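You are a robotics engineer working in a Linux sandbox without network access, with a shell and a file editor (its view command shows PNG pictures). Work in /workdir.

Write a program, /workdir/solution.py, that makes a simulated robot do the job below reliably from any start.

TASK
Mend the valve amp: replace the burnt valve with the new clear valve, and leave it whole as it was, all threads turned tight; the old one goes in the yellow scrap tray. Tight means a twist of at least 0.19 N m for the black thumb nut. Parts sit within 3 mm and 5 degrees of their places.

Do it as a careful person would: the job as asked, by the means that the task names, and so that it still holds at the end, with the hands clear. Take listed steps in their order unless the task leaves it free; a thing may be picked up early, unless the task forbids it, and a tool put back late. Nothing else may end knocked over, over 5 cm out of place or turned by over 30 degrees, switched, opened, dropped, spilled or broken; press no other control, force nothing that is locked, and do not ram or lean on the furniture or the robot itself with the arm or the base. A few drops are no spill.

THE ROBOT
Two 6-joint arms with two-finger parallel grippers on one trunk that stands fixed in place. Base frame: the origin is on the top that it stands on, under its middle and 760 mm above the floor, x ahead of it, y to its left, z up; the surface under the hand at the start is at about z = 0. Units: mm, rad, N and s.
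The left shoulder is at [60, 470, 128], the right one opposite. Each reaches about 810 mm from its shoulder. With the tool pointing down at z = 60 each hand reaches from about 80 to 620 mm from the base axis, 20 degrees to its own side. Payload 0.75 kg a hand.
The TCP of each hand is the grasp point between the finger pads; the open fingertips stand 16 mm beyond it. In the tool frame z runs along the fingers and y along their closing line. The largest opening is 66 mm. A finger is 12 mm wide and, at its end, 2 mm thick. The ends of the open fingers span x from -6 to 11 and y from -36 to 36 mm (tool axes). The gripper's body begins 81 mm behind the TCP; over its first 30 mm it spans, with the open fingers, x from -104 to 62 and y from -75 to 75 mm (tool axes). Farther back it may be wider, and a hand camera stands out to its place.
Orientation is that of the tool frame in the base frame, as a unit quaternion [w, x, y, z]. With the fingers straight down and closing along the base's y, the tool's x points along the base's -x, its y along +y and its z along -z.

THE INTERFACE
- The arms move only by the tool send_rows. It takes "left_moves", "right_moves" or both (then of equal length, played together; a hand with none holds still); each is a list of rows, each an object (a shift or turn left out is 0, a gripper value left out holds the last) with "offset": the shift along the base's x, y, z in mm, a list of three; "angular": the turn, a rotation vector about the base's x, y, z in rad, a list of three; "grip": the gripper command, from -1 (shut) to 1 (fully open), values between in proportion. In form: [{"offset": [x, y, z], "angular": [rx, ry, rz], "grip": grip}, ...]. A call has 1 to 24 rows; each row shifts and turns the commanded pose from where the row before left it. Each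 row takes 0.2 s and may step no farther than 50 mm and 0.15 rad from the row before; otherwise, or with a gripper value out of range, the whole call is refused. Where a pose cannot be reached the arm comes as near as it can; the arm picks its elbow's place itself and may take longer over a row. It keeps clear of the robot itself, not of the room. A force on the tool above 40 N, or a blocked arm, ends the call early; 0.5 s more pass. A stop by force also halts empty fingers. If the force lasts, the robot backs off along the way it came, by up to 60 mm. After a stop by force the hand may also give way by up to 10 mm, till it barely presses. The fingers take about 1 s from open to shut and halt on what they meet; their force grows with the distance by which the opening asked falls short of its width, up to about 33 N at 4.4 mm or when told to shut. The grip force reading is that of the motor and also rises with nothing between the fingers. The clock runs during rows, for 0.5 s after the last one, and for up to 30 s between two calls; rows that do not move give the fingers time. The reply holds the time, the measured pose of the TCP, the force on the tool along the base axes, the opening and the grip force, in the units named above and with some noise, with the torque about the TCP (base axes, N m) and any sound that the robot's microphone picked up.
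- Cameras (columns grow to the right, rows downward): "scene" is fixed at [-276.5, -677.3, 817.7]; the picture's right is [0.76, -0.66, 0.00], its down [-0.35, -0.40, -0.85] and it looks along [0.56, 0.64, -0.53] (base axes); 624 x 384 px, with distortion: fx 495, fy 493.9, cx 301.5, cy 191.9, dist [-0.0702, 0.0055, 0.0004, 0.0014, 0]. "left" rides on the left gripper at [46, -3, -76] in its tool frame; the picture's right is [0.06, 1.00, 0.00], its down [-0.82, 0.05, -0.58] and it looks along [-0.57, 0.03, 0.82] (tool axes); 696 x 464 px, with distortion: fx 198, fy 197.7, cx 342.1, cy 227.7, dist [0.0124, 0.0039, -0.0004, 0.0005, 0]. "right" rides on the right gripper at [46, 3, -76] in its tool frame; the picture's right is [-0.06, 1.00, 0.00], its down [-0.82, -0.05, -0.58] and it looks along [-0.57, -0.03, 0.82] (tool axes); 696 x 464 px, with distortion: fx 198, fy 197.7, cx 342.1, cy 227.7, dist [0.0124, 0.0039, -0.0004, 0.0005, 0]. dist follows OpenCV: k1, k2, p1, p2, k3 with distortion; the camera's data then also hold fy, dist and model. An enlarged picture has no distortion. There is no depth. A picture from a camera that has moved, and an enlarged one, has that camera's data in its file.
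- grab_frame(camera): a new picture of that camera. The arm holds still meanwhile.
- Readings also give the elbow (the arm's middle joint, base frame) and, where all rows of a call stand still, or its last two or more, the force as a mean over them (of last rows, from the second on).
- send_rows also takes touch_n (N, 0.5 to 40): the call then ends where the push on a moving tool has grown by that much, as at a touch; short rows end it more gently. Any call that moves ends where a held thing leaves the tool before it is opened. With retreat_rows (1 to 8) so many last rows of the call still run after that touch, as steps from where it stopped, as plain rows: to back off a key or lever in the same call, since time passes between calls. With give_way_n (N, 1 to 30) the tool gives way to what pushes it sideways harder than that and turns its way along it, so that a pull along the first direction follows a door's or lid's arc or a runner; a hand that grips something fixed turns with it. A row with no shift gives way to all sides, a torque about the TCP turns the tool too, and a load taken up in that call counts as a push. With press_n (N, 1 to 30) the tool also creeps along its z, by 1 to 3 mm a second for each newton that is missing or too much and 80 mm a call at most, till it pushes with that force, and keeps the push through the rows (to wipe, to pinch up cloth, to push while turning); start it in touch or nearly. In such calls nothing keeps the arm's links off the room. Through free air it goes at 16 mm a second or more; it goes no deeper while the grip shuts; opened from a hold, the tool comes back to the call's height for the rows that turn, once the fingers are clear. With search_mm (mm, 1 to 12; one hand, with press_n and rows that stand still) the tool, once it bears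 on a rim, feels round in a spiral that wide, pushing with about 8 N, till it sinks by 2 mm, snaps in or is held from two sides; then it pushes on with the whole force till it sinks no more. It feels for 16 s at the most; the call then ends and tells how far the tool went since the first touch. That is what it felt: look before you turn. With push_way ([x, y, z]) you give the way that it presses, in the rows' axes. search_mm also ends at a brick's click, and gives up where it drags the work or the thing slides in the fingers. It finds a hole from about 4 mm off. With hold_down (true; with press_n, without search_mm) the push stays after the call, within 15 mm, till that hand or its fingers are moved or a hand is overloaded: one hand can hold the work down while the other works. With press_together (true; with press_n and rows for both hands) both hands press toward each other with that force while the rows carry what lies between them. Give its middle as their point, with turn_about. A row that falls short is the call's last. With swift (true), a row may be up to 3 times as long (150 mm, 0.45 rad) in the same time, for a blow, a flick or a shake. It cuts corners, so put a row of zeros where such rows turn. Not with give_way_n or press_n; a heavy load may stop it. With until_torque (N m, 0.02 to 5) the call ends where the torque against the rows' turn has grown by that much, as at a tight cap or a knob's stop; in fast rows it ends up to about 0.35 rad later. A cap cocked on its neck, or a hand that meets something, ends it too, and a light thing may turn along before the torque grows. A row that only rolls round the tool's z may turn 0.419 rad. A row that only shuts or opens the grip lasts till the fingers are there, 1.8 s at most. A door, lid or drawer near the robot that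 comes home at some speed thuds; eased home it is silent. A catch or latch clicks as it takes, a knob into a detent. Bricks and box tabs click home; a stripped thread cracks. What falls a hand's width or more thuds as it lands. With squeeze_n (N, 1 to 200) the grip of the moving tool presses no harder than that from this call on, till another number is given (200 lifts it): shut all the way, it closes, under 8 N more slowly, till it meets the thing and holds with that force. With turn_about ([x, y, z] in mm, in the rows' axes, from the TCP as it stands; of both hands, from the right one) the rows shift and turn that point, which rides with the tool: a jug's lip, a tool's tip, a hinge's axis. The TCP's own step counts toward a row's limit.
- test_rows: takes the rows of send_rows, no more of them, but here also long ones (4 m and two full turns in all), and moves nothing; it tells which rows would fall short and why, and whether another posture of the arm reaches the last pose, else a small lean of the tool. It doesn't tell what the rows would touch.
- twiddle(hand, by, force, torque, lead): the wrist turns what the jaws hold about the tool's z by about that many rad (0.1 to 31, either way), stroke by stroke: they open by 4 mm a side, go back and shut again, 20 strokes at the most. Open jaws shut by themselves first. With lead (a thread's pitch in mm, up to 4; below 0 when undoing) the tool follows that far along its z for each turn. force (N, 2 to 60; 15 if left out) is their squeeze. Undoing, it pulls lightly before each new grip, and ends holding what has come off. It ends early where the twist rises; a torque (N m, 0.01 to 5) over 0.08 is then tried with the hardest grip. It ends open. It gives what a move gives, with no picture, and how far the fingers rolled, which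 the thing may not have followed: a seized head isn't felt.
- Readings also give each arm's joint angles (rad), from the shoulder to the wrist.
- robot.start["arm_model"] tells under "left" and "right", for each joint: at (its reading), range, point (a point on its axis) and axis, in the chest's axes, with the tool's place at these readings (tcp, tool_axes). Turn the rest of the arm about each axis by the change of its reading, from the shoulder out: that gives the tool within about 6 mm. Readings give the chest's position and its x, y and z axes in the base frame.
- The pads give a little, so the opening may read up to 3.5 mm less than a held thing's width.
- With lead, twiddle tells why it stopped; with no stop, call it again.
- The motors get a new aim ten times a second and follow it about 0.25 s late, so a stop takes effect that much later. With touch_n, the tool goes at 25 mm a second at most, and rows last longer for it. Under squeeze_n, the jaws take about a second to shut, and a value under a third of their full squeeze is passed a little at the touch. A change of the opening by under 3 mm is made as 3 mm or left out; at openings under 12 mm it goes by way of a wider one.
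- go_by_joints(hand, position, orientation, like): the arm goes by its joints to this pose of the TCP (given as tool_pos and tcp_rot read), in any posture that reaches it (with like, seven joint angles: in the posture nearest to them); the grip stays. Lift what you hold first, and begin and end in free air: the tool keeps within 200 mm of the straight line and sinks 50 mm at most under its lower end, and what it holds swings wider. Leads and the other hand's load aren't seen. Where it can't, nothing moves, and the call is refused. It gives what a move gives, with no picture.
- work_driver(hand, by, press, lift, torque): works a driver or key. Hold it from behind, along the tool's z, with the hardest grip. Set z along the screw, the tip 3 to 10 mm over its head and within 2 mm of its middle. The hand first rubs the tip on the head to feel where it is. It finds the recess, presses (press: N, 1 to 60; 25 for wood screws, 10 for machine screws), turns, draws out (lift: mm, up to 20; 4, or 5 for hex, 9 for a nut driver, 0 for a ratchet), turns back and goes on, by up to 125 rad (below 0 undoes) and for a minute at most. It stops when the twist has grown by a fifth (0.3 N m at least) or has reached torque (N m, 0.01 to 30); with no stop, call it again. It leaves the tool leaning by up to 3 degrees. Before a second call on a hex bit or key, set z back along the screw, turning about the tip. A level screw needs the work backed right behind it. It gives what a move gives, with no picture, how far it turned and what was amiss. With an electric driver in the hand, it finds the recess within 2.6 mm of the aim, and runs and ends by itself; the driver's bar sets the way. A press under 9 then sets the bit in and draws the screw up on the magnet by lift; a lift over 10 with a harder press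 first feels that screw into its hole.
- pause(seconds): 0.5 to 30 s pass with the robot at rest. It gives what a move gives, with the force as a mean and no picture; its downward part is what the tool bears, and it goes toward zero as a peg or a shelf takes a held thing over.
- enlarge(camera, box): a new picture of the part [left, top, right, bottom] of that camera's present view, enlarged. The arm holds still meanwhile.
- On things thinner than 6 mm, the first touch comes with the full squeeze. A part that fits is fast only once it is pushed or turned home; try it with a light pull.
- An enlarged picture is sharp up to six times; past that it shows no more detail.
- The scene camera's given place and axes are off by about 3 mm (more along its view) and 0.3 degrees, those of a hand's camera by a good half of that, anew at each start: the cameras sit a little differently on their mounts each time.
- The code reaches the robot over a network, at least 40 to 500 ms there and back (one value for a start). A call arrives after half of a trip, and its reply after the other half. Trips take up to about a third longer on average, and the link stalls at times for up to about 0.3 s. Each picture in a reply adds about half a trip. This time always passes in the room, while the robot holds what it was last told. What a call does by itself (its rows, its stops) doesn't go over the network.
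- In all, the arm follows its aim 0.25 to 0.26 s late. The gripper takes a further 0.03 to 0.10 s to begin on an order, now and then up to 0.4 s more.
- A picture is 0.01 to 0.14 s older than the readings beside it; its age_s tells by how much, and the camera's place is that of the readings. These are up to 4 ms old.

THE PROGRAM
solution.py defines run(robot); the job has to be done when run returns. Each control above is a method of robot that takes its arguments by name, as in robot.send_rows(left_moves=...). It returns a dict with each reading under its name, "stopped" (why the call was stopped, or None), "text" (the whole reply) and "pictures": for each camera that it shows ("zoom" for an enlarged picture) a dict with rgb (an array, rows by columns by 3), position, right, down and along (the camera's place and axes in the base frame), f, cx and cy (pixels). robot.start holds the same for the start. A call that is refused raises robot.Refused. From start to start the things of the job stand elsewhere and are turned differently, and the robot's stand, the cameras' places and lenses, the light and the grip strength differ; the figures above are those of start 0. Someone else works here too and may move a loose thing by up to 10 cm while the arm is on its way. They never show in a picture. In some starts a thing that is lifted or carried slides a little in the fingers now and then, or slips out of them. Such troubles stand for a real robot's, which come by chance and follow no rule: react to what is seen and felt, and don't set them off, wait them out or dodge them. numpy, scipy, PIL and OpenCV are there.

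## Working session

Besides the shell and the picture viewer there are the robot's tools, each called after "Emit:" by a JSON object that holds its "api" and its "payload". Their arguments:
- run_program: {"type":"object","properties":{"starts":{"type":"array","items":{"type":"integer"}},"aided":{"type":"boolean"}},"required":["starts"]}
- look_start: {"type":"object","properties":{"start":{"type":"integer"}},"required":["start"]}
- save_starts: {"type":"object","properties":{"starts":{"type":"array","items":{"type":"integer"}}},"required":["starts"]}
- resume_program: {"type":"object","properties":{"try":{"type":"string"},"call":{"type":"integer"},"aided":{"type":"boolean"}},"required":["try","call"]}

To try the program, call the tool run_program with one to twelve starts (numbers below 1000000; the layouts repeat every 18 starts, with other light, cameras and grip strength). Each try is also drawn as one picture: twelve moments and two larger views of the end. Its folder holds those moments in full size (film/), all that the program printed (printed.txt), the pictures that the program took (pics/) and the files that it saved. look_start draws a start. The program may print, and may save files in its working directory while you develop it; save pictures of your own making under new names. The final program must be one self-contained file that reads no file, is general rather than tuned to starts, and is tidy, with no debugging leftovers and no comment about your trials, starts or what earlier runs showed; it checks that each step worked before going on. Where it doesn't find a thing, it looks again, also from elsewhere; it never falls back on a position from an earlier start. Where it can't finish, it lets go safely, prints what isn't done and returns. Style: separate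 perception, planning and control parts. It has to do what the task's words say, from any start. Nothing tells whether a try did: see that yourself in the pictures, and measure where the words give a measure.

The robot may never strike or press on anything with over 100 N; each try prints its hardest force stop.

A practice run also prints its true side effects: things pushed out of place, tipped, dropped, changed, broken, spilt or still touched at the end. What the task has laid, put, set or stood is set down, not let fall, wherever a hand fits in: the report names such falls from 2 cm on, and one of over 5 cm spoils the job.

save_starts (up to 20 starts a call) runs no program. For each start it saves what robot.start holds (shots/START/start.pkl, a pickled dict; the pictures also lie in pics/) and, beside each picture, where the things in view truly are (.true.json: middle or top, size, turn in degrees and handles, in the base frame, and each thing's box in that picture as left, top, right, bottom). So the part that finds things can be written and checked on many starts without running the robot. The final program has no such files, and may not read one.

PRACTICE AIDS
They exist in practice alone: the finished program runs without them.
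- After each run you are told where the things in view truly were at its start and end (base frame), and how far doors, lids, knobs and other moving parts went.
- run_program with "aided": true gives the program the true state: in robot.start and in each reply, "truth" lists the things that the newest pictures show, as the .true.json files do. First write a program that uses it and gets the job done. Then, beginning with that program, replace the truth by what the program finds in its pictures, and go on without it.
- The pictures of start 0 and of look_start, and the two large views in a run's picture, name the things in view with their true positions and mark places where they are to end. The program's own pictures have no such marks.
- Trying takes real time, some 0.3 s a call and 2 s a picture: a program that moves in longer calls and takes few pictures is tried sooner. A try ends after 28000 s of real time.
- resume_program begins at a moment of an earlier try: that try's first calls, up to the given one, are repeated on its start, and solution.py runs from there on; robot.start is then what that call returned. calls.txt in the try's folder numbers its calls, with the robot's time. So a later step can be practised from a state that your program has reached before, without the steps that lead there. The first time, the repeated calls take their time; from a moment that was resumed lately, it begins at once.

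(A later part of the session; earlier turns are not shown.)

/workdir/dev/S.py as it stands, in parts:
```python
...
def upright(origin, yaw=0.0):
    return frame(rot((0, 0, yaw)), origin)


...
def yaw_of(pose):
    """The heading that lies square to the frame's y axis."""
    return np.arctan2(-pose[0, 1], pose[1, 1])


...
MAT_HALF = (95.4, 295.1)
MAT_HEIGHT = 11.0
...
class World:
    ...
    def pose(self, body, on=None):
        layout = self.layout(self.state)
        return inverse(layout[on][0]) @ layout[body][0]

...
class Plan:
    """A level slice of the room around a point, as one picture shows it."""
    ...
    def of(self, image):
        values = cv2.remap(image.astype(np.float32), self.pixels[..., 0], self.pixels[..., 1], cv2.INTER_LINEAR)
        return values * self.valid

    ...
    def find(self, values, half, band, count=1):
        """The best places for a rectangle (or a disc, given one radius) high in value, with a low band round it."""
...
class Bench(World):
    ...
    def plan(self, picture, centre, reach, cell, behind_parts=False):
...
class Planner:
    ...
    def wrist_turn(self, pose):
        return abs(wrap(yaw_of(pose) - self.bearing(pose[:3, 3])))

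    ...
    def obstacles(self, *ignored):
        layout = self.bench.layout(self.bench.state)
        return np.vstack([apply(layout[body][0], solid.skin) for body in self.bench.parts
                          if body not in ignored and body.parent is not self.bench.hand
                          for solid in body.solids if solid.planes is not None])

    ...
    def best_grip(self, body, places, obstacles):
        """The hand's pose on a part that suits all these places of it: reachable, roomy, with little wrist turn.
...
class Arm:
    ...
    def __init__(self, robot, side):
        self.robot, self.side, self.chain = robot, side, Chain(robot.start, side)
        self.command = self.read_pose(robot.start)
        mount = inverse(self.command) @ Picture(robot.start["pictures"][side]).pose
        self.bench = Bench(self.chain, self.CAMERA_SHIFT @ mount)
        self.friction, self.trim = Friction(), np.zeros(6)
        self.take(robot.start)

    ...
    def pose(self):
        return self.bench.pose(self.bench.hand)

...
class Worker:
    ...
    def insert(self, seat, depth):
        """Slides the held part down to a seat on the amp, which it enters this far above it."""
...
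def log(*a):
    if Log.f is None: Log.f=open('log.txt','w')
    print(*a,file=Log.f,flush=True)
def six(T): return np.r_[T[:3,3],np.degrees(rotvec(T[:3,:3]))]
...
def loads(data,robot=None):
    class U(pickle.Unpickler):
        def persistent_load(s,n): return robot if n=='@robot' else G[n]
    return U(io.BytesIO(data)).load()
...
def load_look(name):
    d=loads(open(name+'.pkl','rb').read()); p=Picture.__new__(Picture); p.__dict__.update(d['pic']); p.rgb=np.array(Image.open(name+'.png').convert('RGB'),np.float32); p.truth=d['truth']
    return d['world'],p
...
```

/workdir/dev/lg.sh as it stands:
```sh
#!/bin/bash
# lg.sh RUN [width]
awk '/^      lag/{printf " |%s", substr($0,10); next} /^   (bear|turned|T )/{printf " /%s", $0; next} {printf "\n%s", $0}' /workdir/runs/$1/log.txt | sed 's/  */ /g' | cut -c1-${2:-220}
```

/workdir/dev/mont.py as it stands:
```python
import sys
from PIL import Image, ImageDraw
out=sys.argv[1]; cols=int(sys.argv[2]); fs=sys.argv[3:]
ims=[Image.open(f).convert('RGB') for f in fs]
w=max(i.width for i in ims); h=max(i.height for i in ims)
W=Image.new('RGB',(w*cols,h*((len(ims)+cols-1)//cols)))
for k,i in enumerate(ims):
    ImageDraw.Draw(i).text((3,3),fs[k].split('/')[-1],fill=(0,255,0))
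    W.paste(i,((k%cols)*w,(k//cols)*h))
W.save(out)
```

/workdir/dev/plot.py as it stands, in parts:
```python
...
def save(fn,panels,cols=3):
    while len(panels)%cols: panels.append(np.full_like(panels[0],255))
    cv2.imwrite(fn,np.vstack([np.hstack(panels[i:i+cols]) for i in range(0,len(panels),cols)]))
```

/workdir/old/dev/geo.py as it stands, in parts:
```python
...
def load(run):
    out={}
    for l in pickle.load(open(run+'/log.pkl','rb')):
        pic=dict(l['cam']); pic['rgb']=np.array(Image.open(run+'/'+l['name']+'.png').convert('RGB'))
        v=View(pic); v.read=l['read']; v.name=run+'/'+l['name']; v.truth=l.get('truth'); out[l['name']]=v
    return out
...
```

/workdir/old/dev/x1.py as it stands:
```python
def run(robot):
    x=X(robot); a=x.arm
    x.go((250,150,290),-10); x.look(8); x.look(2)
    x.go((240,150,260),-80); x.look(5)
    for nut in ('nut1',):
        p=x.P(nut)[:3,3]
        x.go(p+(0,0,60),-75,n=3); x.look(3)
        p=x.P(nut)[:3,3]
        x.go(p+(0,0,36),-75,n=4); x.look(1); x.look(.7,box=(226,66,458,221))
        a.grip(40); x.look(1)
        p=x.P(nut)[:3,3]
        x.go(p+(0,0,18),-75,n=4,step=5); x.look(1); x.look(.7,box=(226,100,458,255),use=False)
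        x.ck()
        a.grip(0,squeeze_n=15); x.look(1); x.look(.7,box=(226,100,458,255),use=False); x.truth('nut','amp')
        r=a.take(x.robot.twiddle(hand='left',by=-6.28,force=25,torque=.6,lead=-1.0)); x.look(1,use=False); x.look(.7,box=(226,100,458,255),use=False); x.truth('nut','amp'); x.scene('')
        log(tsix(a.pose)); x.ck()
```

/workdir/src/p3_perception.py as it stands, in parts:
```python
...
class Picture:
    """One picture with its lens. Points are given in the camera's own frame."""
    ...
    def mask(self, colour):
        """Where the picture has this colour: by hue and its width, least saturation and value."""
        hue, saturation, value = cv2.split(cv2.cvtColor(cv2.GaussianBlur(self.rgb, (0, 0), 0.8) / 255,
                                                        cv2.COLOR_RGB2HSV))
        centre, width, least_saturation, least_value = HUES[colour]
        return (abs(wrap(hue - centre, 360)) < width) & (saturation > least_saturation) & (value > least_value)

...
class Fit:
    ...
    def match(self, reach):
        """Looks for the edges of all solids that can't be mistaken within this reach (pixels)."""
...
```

```bash
cd /workdir; cat runs/031_start17/printed.txt | tail; tail -3 runs/031_start17/calls.txt; bash dev/lg.sh 031_start14 230 | tail -22; echo; echo ------; bash dev/lg.sh 031_start10 230 | grep -A14 -- '- park'| cut -c1-230
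```

```text
Stopped: the arm met something on its way. Not done: put the guard back; screw the first thumb nut tight; screw the second thumb nut tight; take the hand away.
267 361.5 s send_rows
268 361.6 s grab_frame
269 363.3 s send_rows
 settled [0.3 -0.2 -4.1 0.2 0.2 -0.1] beside 0.23 sag [-2 -15 -11 -2 -8 2] play [5 9 8 1 1 7]
 offset guard 0.4 18.3 0.3
#276 7r [1.1 -1.6 -12.2] 0.00 t 408.6 p [242.9 154.5 171.3] J6 -0.600 F [-0.9 1.8 -1.8] T [-0.07 0.01 0.01] op 47.7 25.9 | [-2 -0 -12 -1 -10 -2]
 offset guard 0.3 10.8 1.1
#277 9r [-0.1 3.4 -7.1] -0.00 t 411.1 p [243.7 154.4 160.4] J6 -0.602 F [2.5 -4.1 0.3] T [0.16 0.06 0.02] op 47.7 25.8 | [-6 -21 1 1 -13 -8]
#278 look board:29/0.97 amp:41/0.83 guard:430/0.99 | hand [-24.2 0.5 146.6 -0.5 -0.3 -89.8] corr [0.1 0.4 0.2 0.0 -0.0 -0.0] | held [-24.4 0.4 141.3 -0.2 -0.2 0.1] grip [0.2 0.1 5.3 -0.3 -0.1 -89.8] / T steel valve guard [241.0, 1
 offset guard 0.8 0.3 0.3
- release
#279 2r [0.3 -2.5 1.2] 0.00 t 412.7 p [243.7 154.5 160.5] J6 -0.602 F [0.4 -1.0 -0.8] T [0.02 0.03 0.00] op 47.7 26.5 | [-1 -14 -11 -2 -8 2] / bear 0 [0.0 -0.1 -0.1 -0.0 0.0 0.0]
#280 1r [0.0 0.0 0.0] 0.00 g66 t 414.0 p [243.5 154.8 160.5] J6 -0.602 F [-0.4 1.0 -1.6] T [-0.01 -0.04 0.00] op 65.7 0.0 | [-2 -13 -13 -2 -8 2]
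#281 5r [-0.4 0.7 41.4] 0.00 t 415.8 p [244.2 154.7 197.8] J6 -0.602 F [0.4 0.3 -1.2] T [-0.02 -0.01 -0.01] op 65.7 0.0 | [-1 -24 -13 -0 -10 2]
#282 look board:50/1.00 amp:112/0.75 guard:329/0.98 | hand [-23.7 0.5 184.3 -0.6 -0.5 -89.7] corr [0.1 0.0 0.4 -0.1 -0.1 0.1]
 offset guard 0.7 -0.3 0.2
== STEP 9 screw the first thumb nut tight call 282
- reach
- travel
#283 16r [-22.7 264.4 -144.2] 1.11 t 420.3 p [217.6 419.0 68.8] J6 -0.216 F [1.0 0.5 2.2] T [-0.01 0.04 0.00] op 65.7 0.0 | [6 26 -8 -3 -26 8]
#284 1r [0.0 0.0 0.0] 0.00 g40 t 422.4 p [216.4 419.3 66.1] J6 -0.216 F [2.4 0.0 1.5] T [-0.02 0.06 -0.03] op 39.0 0.1 | [5 23 -16 -3 -16 5]
#285 look board:61/1.00 nut0:56/0.11 nut1:48/0.94 | hand [-48.9 267.1 53.5 -0.5 -0.5 -25.4] corr [0.7 -0.6 0.0 -0.1 -0.1 0.1]
#286 look board:16/1.00 nut0:151/0.00 nut1:131/0.95 | hand [-49.0 267.0 53.3 -0.5 -0.5 -25.4] corr [-0.1 -0.1 -0.1 -0.0 -0.0 0.0]
!! TROUBLE Trouble the thumb nut is not where it was
cpu 16.668423129

------
- park
- travel
#69 2r [-1.9 2.2 2.2] 0.00 t 135.4 p [241.4 63.0 213.0] J6 2.840 F [-0.4 2.6 -1.6] T [-0.04 -0.01 0.00] op 24.1 19.5 | [-0 -19 -13 2 -1 -5]
#70 7r [0.0 0.0 0.0] -2.83 t 138.0 p [241.1 62.6 213.1] J6 0.014 F [1.3 -0.8 0.5] T [0.06 0.01 0.04] op 24.1 19.5 | [0 -18 -14 -1 2 -8]
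#71 18r [-11.5 355.0 -158.3] 0.83 t 142.6 p [228.5 417.9 68.6] J6 0.016 F [1.5 0.7 0.3] T [-0.03 0.03 -0.02] op 24.1 19.9 | [-4 9 -0 5 -10 -10]
#72 look board:59/1.00 nut0:47/0.96 | hand [-35.9 263.2 55.2 -0.4 -0.9 -15.1] corr [-1.3 -1.4 -2.1 0.0 0.1 -0.0] | held [-36.2 263.5 36.0 -0.1 0.1 -113.8] grip [0.2 0.3 19.2 1.1 -0.1 98.7] / T black thumb nut [227.0, 415.0, 54.0] 
#73 4r [1.3 0.9 -30.3] -0.00 t 145.2 p [230.2 419.5 38.2] J6 -0.009 F [0.6 -0.6 2.0] T [0.01 0.07 -0.01] op 24.1 19.9 | [6 8 -0 -1 -10 6]
#74 5r [-0.4 -1.3 -8.0] -0.00 t 147.1 p [230.3 418.6 30.7] J6 -0.003 F [-2.2 0.7 13.6] T [0.01 0.12 -0.06] op 24.1 19.3 | [15 9 2 -9 -13 19]
- release
#75 2r [5.4 -1.1 5.1] -0.00 t 148.5 p [231.4 418.0 30.7] J6 0.009 F [0.1 0.6 1.0] T [0.08 0.05 -0.01] op 24.1 19.1 | [-1 -5 -10 6 -4 -11] / bear 0 [-1.1 0.6 -0.0 -0.2 0.4 -0.2]
#76 1r [0.0 0.0 0.0] 0.00 g40 t 149.9 p [231.3 417.3 30.7] J6 -0.003 F [-1.0 0.2 -0.1] T [0.02 0.09 0.02] op 40.0 0.1 | [-1 -5 -10 0 -3 1]
#77 5r [4.8 -1.6 39.3] 0.00 t 151.8 p [234.1 416.7 67.1] J6 0.002 F [-0.2 -1.2 -2.8] T [0.00 -0.03 0.04] op 40.0 0.0 | [1 -5 -19 0 -1 6]
#78 look board:68/1.00 nut0:57/0.98 | hand [-30.9 262.3 54.4 -1.0 -2.5 -15.5] corr [-0.6 0.1 0.5 0.0 -0.0 0.0]
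#79 look board:8/1.00 nut0:156/0.92 | hand [-31.1 262.2 54.2 -1.0 -2.5 -15.5] corr [-0.2 -0.1 -0.2 -0.0 -0.1 0.0]
== STEP 2 take off the second thumb nut call 79
--
- park
- travel
#141 2r [-0.8 0.6 -5.0] 0.00 t 275.1 p [241.7 245.9 215.4] J6 2.845 F [-0.7 1.8 -0.6] T [0.01 -0.01 0.04] op 22.3 19.5 | [3 -7 -12 -1 -1 1]
#142 8r [0.0 0.0 0.0] -2.90 t 277.7 p [241.2 244.0 215.5] J6 -0.047 F [0.7 -2.0 0.6] T [0.08 -0.01 0.04] op 22.3 19.3 | [-2 -6 -12 -2 5 -13]
#143 12r [28.2 174.5 -155.4] 0.66 t 281.1 p [269.0 421.5 68.0] J6 -0.077 F [1.3 -1.1 1.8] T [-0.01 0.03 0.05] op 22.3 18.8 | [12 12 -1 2 -15 7]
#144 look board:23/1.00 amp:8/1.00 nut0:59/0.98 nut1:42/0.95 | hand [4.9 268.0 54.7 -0.8 -0.7 -15.1] corr [-0.3 0.1 -0.8 0.2 -0.0 0.0] | held [5.2 268.0 36.7 -0.3 0.1 -127.7] grip [0.2 -0.3 18.0 1.2 -0.1 112.7] / T black thumb nut
#145 4r [-0.5 -4.5 -30.9] -0.00 t 283.7 p [269.8 415.1 35.2] J6 -0.058 F [0.6 0.3 0.8] T [0.04 0.02 -0.09] op 22.3 19.2 | [6 3 -0 -0 -4 9]
#146 4r [-0.5 2.9 -6.8] -0.00 t 285.5 p [269.3 415.0 30.2] J6 -0.063 F [-0.9 -1.8 12.4] T [0.19 0.14 0.09] op 22.3 18.9 | [-4 7 4 -6 -11 3]
- release
#147 2r [4.2 -4.7 5.3] -0.00 t 286.8 p [269.3 414.3 30.3] J6 -0.051 F [1.6 1.0 -0.7] T [0.06 0.03 -0.05] op 22.3 18.7 | [3 -4 -10 3 -5 -2] / bear 0 [0.0 0.7 -0.1 -0.1 0.0 -0.1]
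#148 1r [0.0 0.0 0.0] 0.00 g40 t 288.2 p [268.8 412.7 30.2] J6 -0.054 F [-0.1 -0.7 -1.2] T [0.04 -0.08 0.04] op 40.3 0.0 | [-1 -3 -10 -2 -4 -0]
#149 5r [2.8 -2.6 38.4] 0.01 t 290.1 p [268.9 411.9 63.8] J6 -0.054 F [-0.3 0.5 -2.6] T [0.03 -0.01 -0.07] op 40.3 0.0 | [6 -8 -24 -5 5 14]
#150 look board:30/1.00 amp:8/1.00 nut0:56/0.96 nut1:57/0.96 | hand [4.9 258.5 51.3 -1.5 -1.2 -15.5] corr [0.0 0.2 0.2 -0.0 0.0 0.1]
#151 look board:8/1.00 nut0:83/0.95 nut1:158/0.91 | hand [4.7 258.5 51.2 -1.5 -1.2 -15.5] corr [-0.2 -0.1 -0.1 -0.0 -0.0 0.0]
== STEP 3 take off the guard call 151
--
- park
!! TROUBLE Trouble there is no free place for the guard
cpu 9.246343071
```

View /workdir/runs/031_start14/film.png

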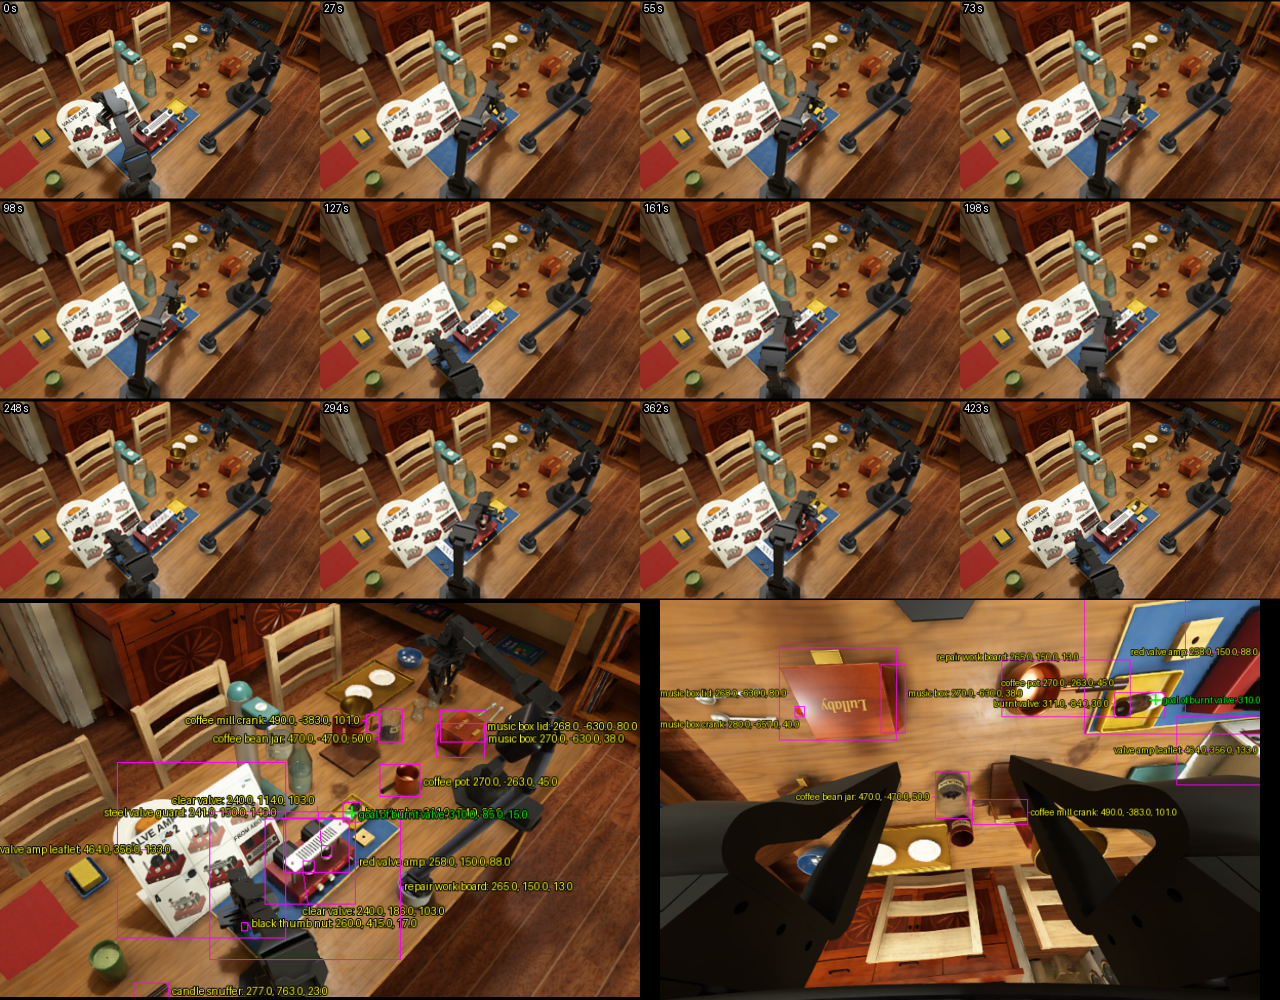

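```bash
cd /workdir; bash dev/lg.sh 031_start14 260 | grep -E 'look.*nut0' | cut -c1-120 | tail -14; ls runs/031_start14 | grep -E '^L(0[78]|1[4-9]|2[5-9]).*png' | tr '\n' ' '; python - <<'P'
import sys; sys.path.insert(0,'dev')
from S import *
import glob
last=None
for f in sorted(glob.glob('runs/031_start14/L*.pkl')):
    d=loads(open(f,'rb').read())
    t=[(x['centre']) for x in d['truth'] if 'nut' in x['name']]
    if t!=last: print(f[-8:],t)
    last=t
P
```

```text
#68 look board:60/1.00 nut0:49/1.00 | hand [-35.8 263.0 56.4 -1.0 -0.7 -14.7] corr [8.7 -0.7 -0.2 -0.2 -0.2 0.3] | held 
#74 look board:70/1.00 nut0:56/0.89 | hand [-42.2 264.4 52.9 -1.0 -1.6 -14.4] corr [-0.2 0.0 0.7 -0.1 -0.2 0.3]
#75 look board:9/1.00 nut0:156/0.87 | hand [-42.3 264.4 52.9 -1.0 -1.5 -14.4] corr [-0.1 -0.1 0.0 0.0 0.0 0.0]
#142 look board:40/1.00 amp:8/0.88 nut0:57/1.00 nut1:43/0.98 | hand [-7.1 266.2 56.1 -1.2 0.2 -14.2] corr [0.3 -0.6 -0.5
#148 look board:43/1.00 amp:8/1.00 nut0:54/1.00 nut1:57/0.93 | hand [-4.9 264.3 53.8 -1.3 -0.2 -14.2] corr [-0.0 -0.0 0.
#149 look board:8/1.00 nut0:81/0.95 nut1:153/0.90 | hand [-5.1 264.2 53.8 -1.3 -0.2 -14.2] corr [-0.2 -0.1 -0.0 -0.0 -0.
#164 look board:22/1.00 amp:35/0.89 guard:426/0.99 nut0:52/0.90 nut1:39/0.95 | hand [0.5 194.7 55.3 -0.1 -1.1 0.3] corr 
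#170 look board:33/1.00 amp:34/0.91 guard:325/0.97 nut0:51/0.92 nut1:46/0.93 | hand [4.2 195.8 56.4 -0.4 -0.9 -0.5] corr
#172 look board:78/1.00 amp:157/0.82 guard:129/0.98 nut0:33/0.94 nut1:34/0.94 v0:46/0.83 v1:47/0.72 new:24/0.79 | hand [
#254 look board:34/0.97 amp:32/0.91 guard:334/0.98 nut0:54/0.91 nut1:38/0.89 | hand [0.1 197.4 53.2 -0.2 0.2 -0.2] corr 
#257 look board:31/0.97 amp:16/1.00 guard:450/0.98 nut0:65/0.92 nut1:13/0.85 | hand [-2.0 194.1 17.3 0.1 -0.1 0.1] corr 
#265 look board:23/1.00 amp:27/0.85 guard:430/0.99 nut0:56/0.93 nut1:31/0.87 | hand [-0.9 197.0 43.5 0.2 -0.4 0.0] corr 
#285 look board:61/1.00 nut0:56/0.11 nut1:48/0.94 | hand [-48.9 267.1 53.5 -0.5 -0.5 -25.4] corr [0.7 -0.6 0.0 -0.1 -0.1
#286 look board:16/1.00 nut0:151/0.00 nut1:131/0.95 | hand [-49.0 267.0 53.3 -0.5 -0.5 -25.4] corr [-0.1 -0.1 -0.1 -0.0 
L074.png L075.png L078.png L079.png L082.png L087.png L142.png L148.png L149.png L152.png L155.png L160.png L164.png L170.png L172.png L173g.png L174g.png L179.png L180.png L183.png L199.png L250.png L251.png L254.png L257.png L265.png L269.png L271.png L278.png L282.png L285.png L286.png 004d.pkl [[240.0, 242.0, 158.0], [240.0, 58.0, 158.0]]
L024.pkl [[240.0, 242.0, 158.0], [240.0, 58.0, 159.0]]
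L030.pkl [[240.0, 242.0, 158.0], [240.0, 58.0, 160.0]]
L036.pkl [[240.0, 242.0, 158.0], [240.0, 58.0, 161.0]]
L043.pkl [[240.0, 242.0, 158.0], [240.0, 58.0, 162.0]]
L056.pkl [[240.0, 242.0, 158.0], [240.0, 58.0, 163.0]]
L064.pkl [[240.0, 242.0, 158.0], [239.0, 60.0, 193.0]]
L068.pkl [[240.0, 242.0, 158.0], [228.0, 414.0, 56.0]]
L074.pkl [[240.0, 242.0, 158.0], [219.0, 415.0, 17.0]]
L095.pkl [[240.0, 242.0, 159.0], [219.0, 415.0, 17.0]]
L102.pkl [[240.0, 242.0, 160.0], [219.0, 415.0, 17.0]]
L110.pkl [[240.0, 242.0, 161.0], [219.0, 415.0, 17.0]]
L117.pkl [[240.0, 242.0, 162.0], [219.0, 415.0, 17.0]]
L131.pkl [[240.0, 242.0, 163.0], [219.0, 415.0, 17.0]]
L138.pkl [[242.0, 239.0, 205.0], [219.0, 415.0, 17.0]]
L142.pkl [[259.0, 416.0, 54.0], [219.0, 415.0, 17.0]]
L148.pkl [[260.0, 415.0, 17.0], [219.0, 415.0, 17.0]]
L285.pkl [[260.0, 415.0, 17.0], [228.0, 336.0, 17.0]]
```

```bash
cd /workdir; python - <<'P'
import re,glob,numpy as np
for f in sorted(glob.glob('runs/03[01]*/log.txt')+glob.glob('runs/025*/log.txt')):
    step=-1; last=None; out=[]
    for l in open(f):
        m=re.match(r'== STEP (\d+)',l)
        if m: step=int(m[1])
        if l.startswith('- reach'): last=None
        m=re.search(r'^#(\d+) look (.*?)\|.*grip \[(.*)\]',l)
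        if m:
            g=np.array(m[3].split(),float)
            if last is not None:
                d=g-last
                if np.linalg.norm(d[:3])>1.6 or np.linalg.norm(d[3:5])>2.5: out.append('s%d#%s d%s'%(step,m[1],np.round(d[:5],1).tolist()))
            last=g
    print(f[5:-8],out)
P
```

```text
025_start0 []
025_start1 []
025_start2 []
030_start3 []
030_start4 []
030_start5 []
030_start6 []
030_start7 []
030_start8 []
031_start10 []
031_start11 []
031_start12 []
031_start13 []
031_start14 []
031_start15 []
031_start16 []
031_start17 []
031_start40 []
031_start9 []
```

View /workdir/runs/031_start17/film.png

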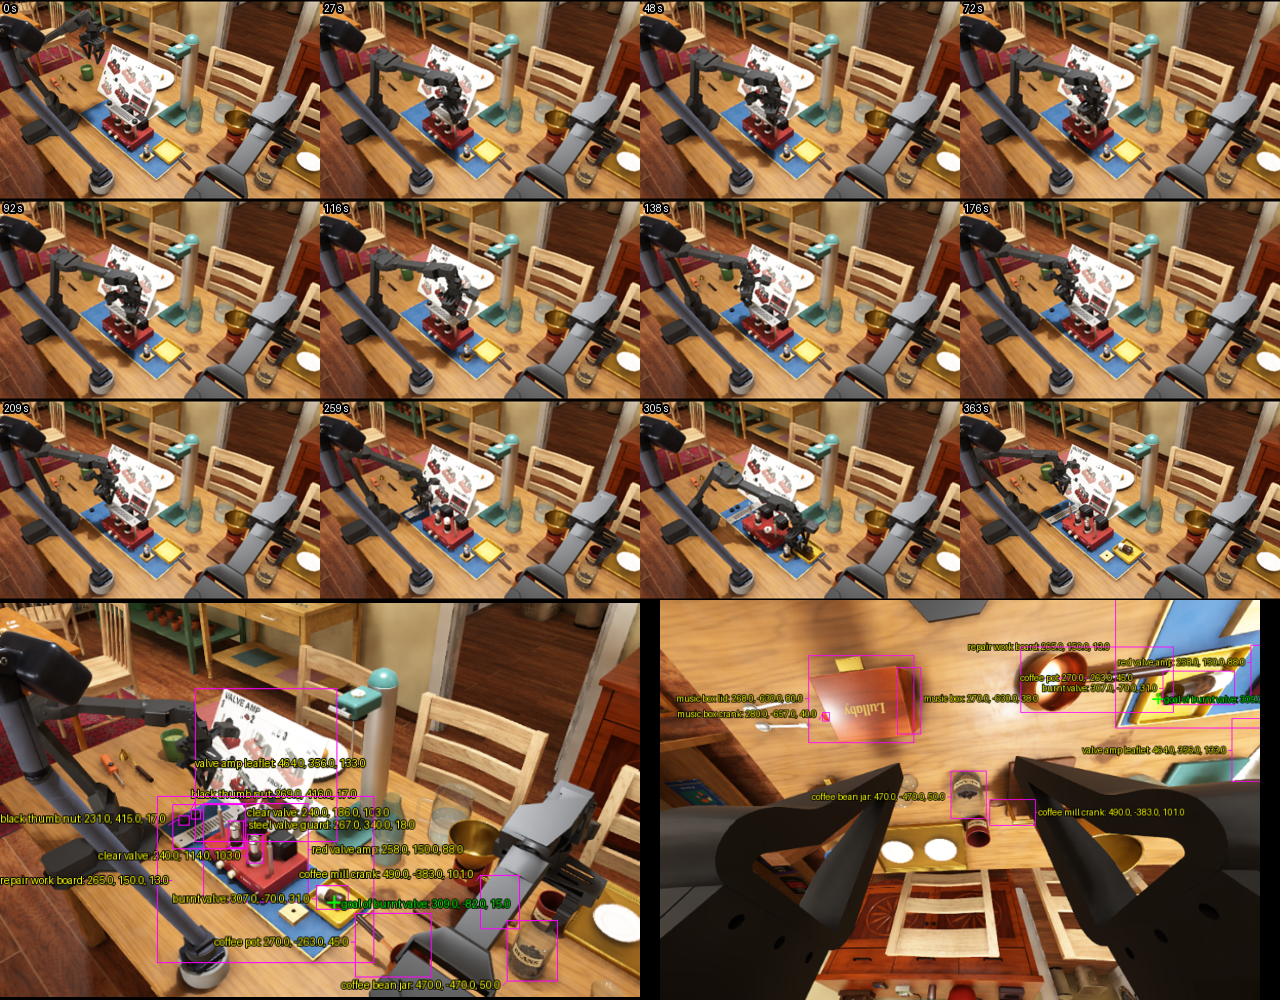

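```bash
cd /workdir; cat > dev/slides.py <<'P'
import re,glob,sys,numpy as np
for f in sorted(sum((glob.glob('runs/%s*/log.txt'%p) for p in sys.argv[1:]),[])):
    step=-1; last=None; out=[]
    for l in open(f):
        m=re.match(r'== STEP (\d+)',l)
        if m: step=int(m[1])
        if l.startswith('- reach'): last=None
        m=re.search(r'^#(\d+) look (.*?)\|.*grip \[(.*)\]',l)
        if m:
            g=np.array(m[3].split(),float)
            if last is not None:
                d=g-last; out.append((round(float(np.linalg.norm(d[:3])),1),round(float(np.linalg.norm(d[3:5])),1),step,int(m[1])))
            last=g
    print(f[5:-8],len(out),max(out),max(out,key=lambda o:o[1]))
P
python dev/slides.py 025 03; grep -h -i -E 'heard' runs/03*/log.txt | sed 's/.*{/{/' | sort | uniq -c; cat runs/031_start17/pics/*.true.json 2>/dev/null | head -5; python - <<'P'
import pickle
d=pickle.load(open('/workdir/shots/20/start.pkl','rb'))
print(d['arm_model']['left']['range'])
print(d['text'][:1500])
P
```

```text
025_start0 4 (0.2, 0.3, 6, 202) (0.2, 0.3, 6, 202)
     15 {'heard': 'pop'}
     15 {'heard': 'snap'}
[[-3.05433, 3.05433], [-1.81514, 1.22173], [0.0, 0.0], [0.03491, 3.10669], [-3.05433, 3.05433], [-1.8326, 2.19911], [-3.05433, 3.05433]]
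t: 0.0
left_tool_pos: [321.6, 408.8, 348.4]
left_tcp_rot: [-0.008, -0.001, 1.0, 0.002]
left_wrist_force: [0.1, -0.3, 0.1]
left_torque: [-0.02, 0.0, -0.02]
left_opening: 66.1
left_grip_force: 0.0
left_joint angles: [0.229, -0.215, 0.0, 1.395, 0.0, 1.979, 0.23]
left_elbow: [54.9, 471.1, 434.1]
right_tool_pos: [299.9, -469.9, 324.0]
right_tcp_rot: [-0.009, -0.003, 1.0, -0.001]
right_wrist_force: [-0.2, -0.5, -0.1]
right_torque: [0.01, -0.03, 0.01]
right_opening: 66.1
right_grip_force: 0.0
right_joint angles: [0.002, -0.333, 0.0, 1.59, -0.002, 1.902, -0.007]
right_elbow: [18.0, -470.1, 431.1]
chest position: [0.1, -0.0, 128.2]
chest axes: [[1.0, 0.0, 0.0], [0.0, 1.0, 0.0], [0.0, 0.0, 1.0]]Traceback (most recent call last):
  File "/workdir/dev/slides.py", line 14, in <module>
    print(f[5:-8],len(out),max(out),max(out,key=lambda o:o[1]))
                           ~~~^^^^^
ValueError: max() iterable argument is empty
```

```bash
cd /workdir; python dev/mont.py v/m.png 2 runs/031_start14/L004d.png runs/031_start14/L172.png runs/031_start14/L285.png runs/031_start17/L260.png; ls runs/031_start14/L25*; cat dev/v.py dev/x1.py
```

```text
runs/031_start14/L250.pkl
runs/031_start14/L250.png
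runs/031_start14/L251.pkl
runs/031_start14/L251.png
runs/031_start14/L254.pkl
runs/031_start14/L254.png
runs/031_start14/L257.pkl
runs/031_start14/L257.png
import sys; sys.path.insert(0,'dev'); from S import *
# v.py OUT scale names...
ims=[]
for n in sys.argv[3:]:
    w,p=load_look('runs/'+n)
    if n.endswith('d'):
        w.discover(p); print(w.find_tray(p)); w.tray.located=True; f=Fit(w,p).track()
    else: f=w.update(p)
    print(n,' '.join('%s:%d/%.2f'%(short(b,w),*f.agreement(b)) for b in w.parts))
    ims.append(draw(f,None,float(sys.argv[2])))
H=max(i.shape[0] for i in ims); W=max(i.shape[1] for i in ims)
ims=[np.pad(i,((0,H-i.shape[0]),(0,W-i.shape[1]),(0,0))) for i in ims]
if len(ims)%2 and len(ims)>1: ims.append(0*ims[0])
Image.fromarray(np.vstack([np.hstack(ims[i:i+2]) for i in range(0,len(ims),2)])).save(sys.argv[1])
def EXPERIMENT(job):
    self=job; index=0
    arm, bench, nut = self.arm, self.bench, self.bench.nuts[index]
    seat = shift(*STUDS[index], GUARD_HEIGHT + THREAD_LENGTH)
    self.pick(nut)
    self.lift(5)
    grip, _ = self.planner.best_grip(nut, [bench.pose(bench.amp) @ seat], self.planner.obstacles(nut))
    self.insert(self.planner.turned(nut, seat, grip), STUD_HEIGHT - seat[2, 3])
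    arm.relax()
    bench.put(nut, bench.amp, seat, spread(0.3, 0.3))
    turned = 0.0
    for i in range(6):
        self.regrip(nut, arm.WRIST_RANGE, 22)
        turned += self.turn_nut(index, arm.joints[5] + arm.WRIST_RANGE)
    checkpoint(job,9); log('CK',Log.n,turned)
    self.regrip(nut, arm.WRIST_RANGE, 200)
    while arm.joints[5]>-2.9:
        turned += self.turn_nut(index, 0.1)
        if arm.twist>0.16: break
    log('TOTAL',turned)
    self.regrip(nut, 1.0, 200)
    for _ in range(60):
        self.turn_nut(index, 0.02)
        if _%5==4: self.look(); log('   amp',six(bench.pose(bench.amp,bench.board)))
        if arm.heard('crack') or arm.twist>1.0: break
```

View /workdir/v/m.png

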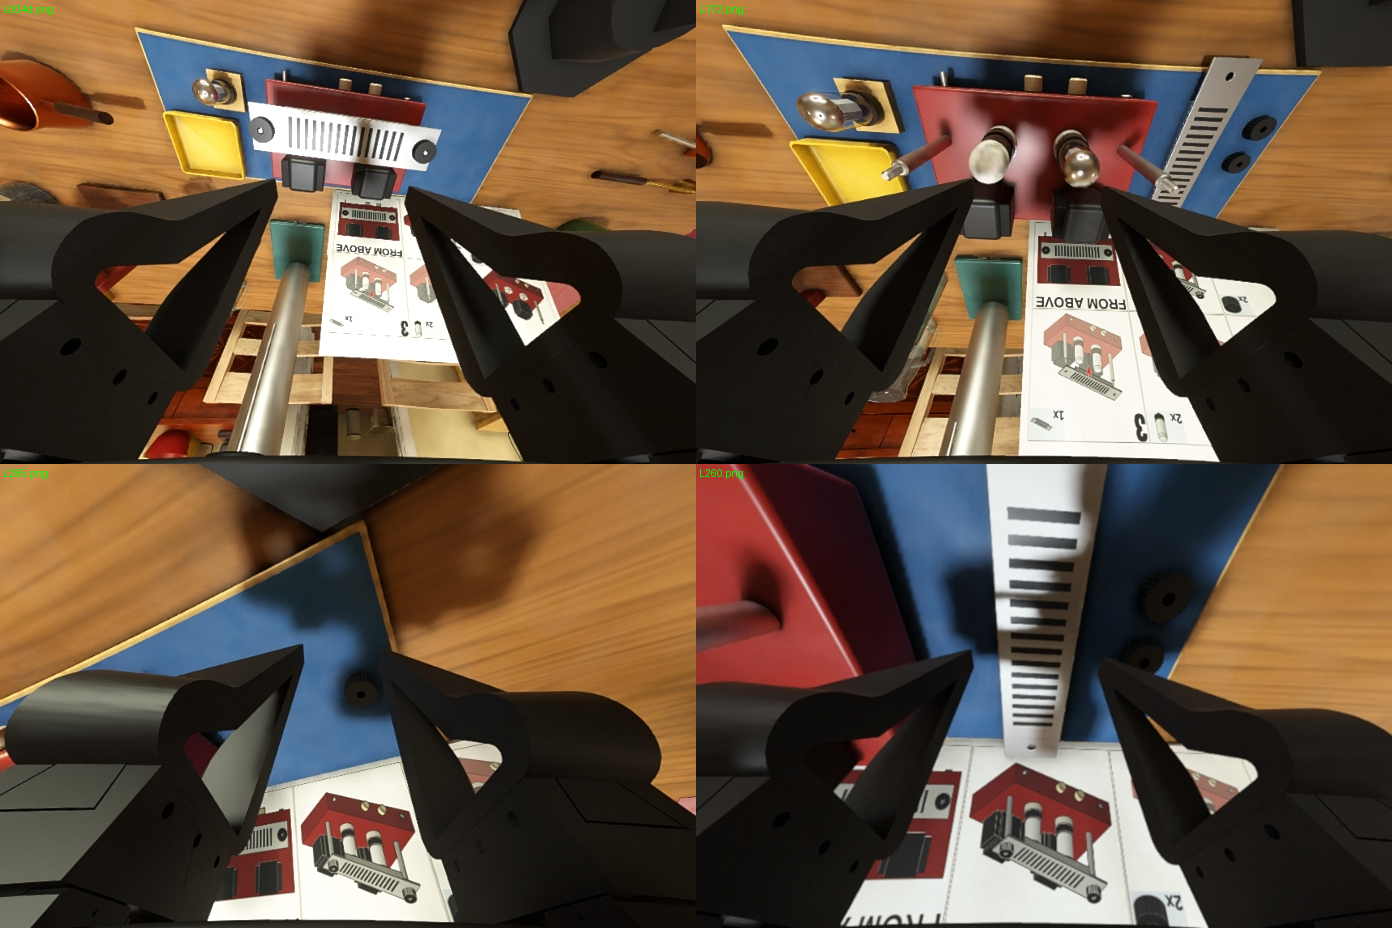

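```bash
cd /workdir; sed -i 's/    print(f\[5:-8\]/    if out: print(f[5:-8]/' dev/slides.py; python dev/slides.py 025 03
```

```text
025_start0 4 (0.2, 0.3, 6, 202) (0.2, 0.3, 6, 202)
025_start2 4 (0.5, 0.5, 6, 200) (0.3, 0.5, 2, 141)
030_start3 24 (1.0, 0.3, 7, 239) (0.3, 0.3, 1, 73)
030_start4 27 (1.0, 1.0, 6, 210) (1.0, 1.0, 6, 210)
030_start5 27 (0.7, 0.7, 7, 251) (0.7, 0.7, 7, 251)
030_start6 24 (0.6, 0.2, 7, 236) (0.2, 0.5, 7, 247)
030_start7 27 (0.8, 0.3, 9, 310) (0.2, 0.4, 9, 290)
030_start8 24 (0.4, 0.2, 6, 196) (0.3, 0.4, 9, 281)
031_start10 2 (0.4, 0.4, 2, 144) (0.4, 0.4, 2, 144)
031_start11 24 (0.5, 0.4, 7, 232) (0.5, 0.4, 7, 232)
031_start12 27 (0.5, 0.4, 7, 229) (0.2, 0.5, 10, 396)
031_start13 24 (0.6, 0.3, 7, 223) (0.2, 0.5, 1, 70)
031_start14 14 (0.3, 0.2, 7, 237) (0.2, 0.4, 6, 203)
031_start15 33 (0.5, 0.5, 7, 232) (0.5, 0.5, 7, 232)
031_start16 27 (1.2, 0.9, 7, 232) (0.7, 1.0, 6, 204)
031_start17 11 (0.9, 0.4, 7, 243) (0.4, 0.7, 6, 209)
031_start40 24 (0.5, 0.7, 6, 201) (0.5, 0.7, 6, 201)
031_start9 30 (0.6, 0.1, 7, 235) (0.5, 0.4, 7, 238)
```

```bash
cd /workdir; ls runs/031_start10/ck*; python - <<'P'
import sys; sys.path.insert(0,'dev')
from S import *
import glob
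f=sorted(glob.glob('runs/031_start10/ck*.pkl'))[-1]
job=loads(open(f,'rb').read())['job']; b=job.bench; pl=job.planner; g=b.guard
board=b.pose(b.board); print(six(board),six(b.pose(b.amp,b.board)),[six(b.pose(n,b.board))[:3] for n in b.nuts])
obs=pl.obstacles(g)
for y in np.arange(170,225,5):
    for s in (1,-1):
        seat=upright((0,s*y,13),np.pi/2); grip,room=pl.best_grip(g,[board@seat],obs)
        if room>0: print(s*y,room,pl.wrist_turn(board@seat@grip))
P
cat > dev/shares.py <<'P'
import re,glob,sys,numpy as np,collections
D=collections.defaultdict(list)
for f in sorted(sum((glob.glob('runs/%s*/log.txt'%p) for p in sys.argv[1:]),[])):
    step=-1
    for l in open(f):
        m=re.match(r'== STEP (\d+)',l)
        if m: step=int(m[1])
        m=re.search(r'^#(\d+) look (.*?)\|',l)
        if m:
            for n,c,s in re.findall(r'(\w+):(\d+)/([\d.]+)',m[2]):
                if int(c)>=25: D[n].append((float(s),int(c),f[5:-8],step,int(m[1])))
for n,v in D.items(): print(n,len(v),np.percentile([x[0] for x in v],[1,5,50]),sorted(v)[:7])
P
python dev/shares.py 03
```

```text
runs/031_start10/ck000.pkl
runs/031_start10/ck004.pkl
runs/031_start10/ck079.pkl
runs/031_start10/ck151.pkl
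[266.39 149.88  12.81   0.09  -0.04  -0.11] [-0.24 -0.01 -0.    0.01 -0.    0.09] [array([-34.46, 264.27,   0.01]), array([  4.73, 260.56,   0.01])]
180 3.1987984612984115 0.5937660911259925
185 5.7266919189948355 0.5769771351565662
190 9.486232586802643 0.5598131055766968
195 11.674259083879733 0.5422717461778026
200 7.174259083879682 0.5243516291530526
205 2.674259083879682 0.5060522371859997
board 1108 [0.56  0.68  0.955] [(0.26, 31, '031_start10', 3, 162), (0.3, 27, '031_start9', 3, 167), (0.34, 41, '031_start17', 3, 170), (0.42, 40, '031_start11', 3, 166), (0.53, 89, '030_start3', 9, 313), (0.53, 90, '030_start3', 9, 320), (0.54, 26, '030_start6', 10, 414)]
amp 1142 [0.62 0.7  0.85] [(0.5, 109, '030_start4', 10, 498), (0.56, 141, '030_start4', 2, 82), (0.58, 129, '030_start6', 2, 85), (0.58, 139, '030_start4', 7, 236), (0.59, 85, '030_start6', 1, 48), (0.59, 136, '031_start40', 2, 76), (0.6, 137, '031_start16', 7, 247)]
guard 950 [0.85 0.88 0.96] [(0.53, 160, '030_start4', 10, 480), (0.53, 172, '030_start5', 10, 475), (0.82, 49, '030_start7', 10, 404), (0.83, 29, '031_start40', 10, 389), (0.83, 46, '030_start3', 10, 467), (0.84, 85, '031_start13', 10, 472), (0.84, 147, '031_start16', 1, 9)]
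nut0 632 [0.6231 0.72   0.88  ] [(0.0, 151, '031_start14', 9, 286), (0.11, 56, '031_start14', 9, 285), (0.61, 56, '030_start6', 9, 396), (0.61, 57, '031_start9', 1, 7), (0.62, 47, '030_start5', 1, 69), (0.62, 56, '030_start5', 1, 9), (0.62, 72, '030_start4', 1, 16)]
new 325 [0.53 0.57 0.7 ] [(0.48, 25, '031_start40', 1, 61), (0.5, 38, '031_start10', 1, 16), (0.5, 38, '031_start9', 1, 26), (0.53, 38, '031_start10', 1, 30), (0.53, 38, '031_start9', 1, 34), (0.54, 52, '030_start4', 7, 230), (0.55, 38, '030_start5', 1, 31)]
nut1 561 [0.58 0.65 0.88] [(0.52, 27, '030_start3', 1, 69), (0.54, 28, '031_start13', 1, 66), (0.56, 43, '030_start4', 2, 147), (0.57, 28, '030_start4', 1, 67), (0.57, 30, '031_start40', 1, 61), (0.58, 31, '031_start9', 1, 68), (0.58, 43, '030_start5', 2, 146)]
v0 15 [0.517 0.545 0.66 ] [(0.51, 39, '031_start17', 4, 182), (0.56, 43, '030_start5', 4, 184), (0.56, 43, '031_start9', 4, 179), (0.61, 46, '030_start8', 4, 171), (0.62, 42, '031_start16', 4, 178), (0.63, 41, '030_start4', 4, 182), (0.63, 46, '030_start7', 4, 170)]
v1 154 [0.6553 0.6865 0.84  ] [(0.63, 54, '031_start40', 5, 179), (0.65, 46, '031_start11', 4, 178), (0.66, 44, '031_start16', 4, 178), (0.67, 46, '030_start8', 4, 171), (0.67, 54, '031_start40', 7, 220), (0.67, 57, '031_start13', 5, 195), (0.68, 41, '031_start15', 4, 177)]
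burnt 90 [0.5689 0.62   0.78  ] [(0.56, 52, '030_start4', 6, 212), (0.57, 51, '031_start9', 6, 210), (0.59, 49, '031_start40', 6, 201), (0.59, 54, '030_start4', 6, 210), (0.62, 52, '031_start12', 6, 206), (0.62, 52, '031_start13', 6, 199), (0.64, 50, '030_start5', 6, 211)]
```

```bash
cd /workdir; cat > dev/t7.py <<'P'
import sys; sys.path.insert(0,'dev'); from S import *
import glob,re
ims=[]
for r in sorted(glob.glob('runs/03[01]*'))[::2]:
    g=sorted(glob.glob(r+'/L*g.pkl'))
    if not g: continue
    n=int(g[0][-8:-5])-1
    w,p=load_look('%s/L%03d'%(r,n))
    rgb=cv2.GaussianBlur(p.rgb,(0,0),0.8)
    v=rgb.max(-1); c=v-rgb.min(-1)
    m=np.zeros_like(rgb); grey=c<0.22*v+8
    m[grey]=128; m[grey&(v<80)]=255
    ims.append(np.hstack([p.rgb[:250],m[:250]]))
Image.fromarray(np.vstack(ims[:7]).astype(np.uint8)).save('v/m.png')
P
python dev/t7.py; python - <<'P'
import sys; sys.path.insert(0,'/workdir/dev'); from S import *
import pickle
for s in range(20,40):
    d=pickle.load(open('/workdir/shots/%d/start.pkl'%s,'rb')); out=[]
    for c in ('scene','left','right'):
        p=Picture(d['pictures'][c]); plan=Plan(p,p.pose,(300,0,MAT_HEIGHT),750,6)
        sc,pose=plan.find(plan.of(p.mask('blue')),MAT_HALF,60)[0]; out.append('%.2f %s %.0f'%(sc,pose[:2,3],np.degrees(yaw_of(pose))))
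    print(s,out)
P
```

```text
20 ['0.28 [270. 156.] -0', '0.32 [258. 144.] -0', '0.08 [ 222. -228.] -0']
21 ['0.33 [252. 150.] -0', '0.37 [264. 168.] 177', '0.13 [ 276. -138.] 174']
22 ['0.50 [ 780. -126.] 96', '0.36 [270. 138.] -0', '0.12 [ 270. -126.] 138']
23 ['0.33 [270. 156.] -0', '0.33 [270. 186.] 3', '0.10 [ 246. -204.] -0']
24 ['0.31 [258. 138.] -0', '0.40 [270. 180.] 6', '0.11 [ 252. -186.] -0']
25 ['0.28 [252. 138.] -0', '0.33 [246. 144.] -0', '0.16 [288. -90.] 174']
26 ['0.36 [264. 162.] -0', '0.33 [252. 132.] -0', '0.12 [ 252. -108.] 138']
27 ['0.33 [252. 144.] -0', '0.39 [258. 144.] 177', '0.12 [ 264. -174.] -0']
28 ['0.25 [264. 150.] -0', '0.35 [252. 174.] 177', '0.10 [ 246. -192.] -0']
29 ['0.30 [264. 156.] -0', '0.39 [270. 150.] 3', '0.11 [ 252. -192.] -0']
30 ['0.34 [264. 144.] -0', '0.28 [258. 168.] -0', '0.10 [ 270. -168.] -0']
31 ['0.25 [264. 162.] -0', '0.35 [246. 144.] -0', '0.12 [ 276. -168.] -0']
32 ['0.26 [252. 132.] -0', '0.34 [240. 162.] 174', '0.13 [ 270. -174.] -0']
33 ['0.34 [264. 156.] -0', '0.38 [288. 132.] 6', '0.11 [ 264. -174.] -0']
34 ['0.35 [258. 150.] -0', '0.41 [270. 186.] 3', '0.10 [ 252. -192.] -0']
35 ['0.26 [270. 156.] -0', '0.33 [270. 156.] -0', '0.10 [ 258. -192.] -0']
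36 ['0.37 [264. 150.] -0', '0.28 [270. 132.] -0', '0.15 [ 282. -108.] 171']
37 ['0.33 [258. 156.] -0', '0.37 [270. 204.] 177', '0.14 [276. -78.] 132']
38 ['0.26 [252. 126.] -0', '0.36 [246. 156.] -0', '0.07 [ 222. -228.] -0']
39 ['0.29 [258. 156.] -0', '0.37 [264. 168.] 177', '0.14 [ 282. -132.] 174']
```

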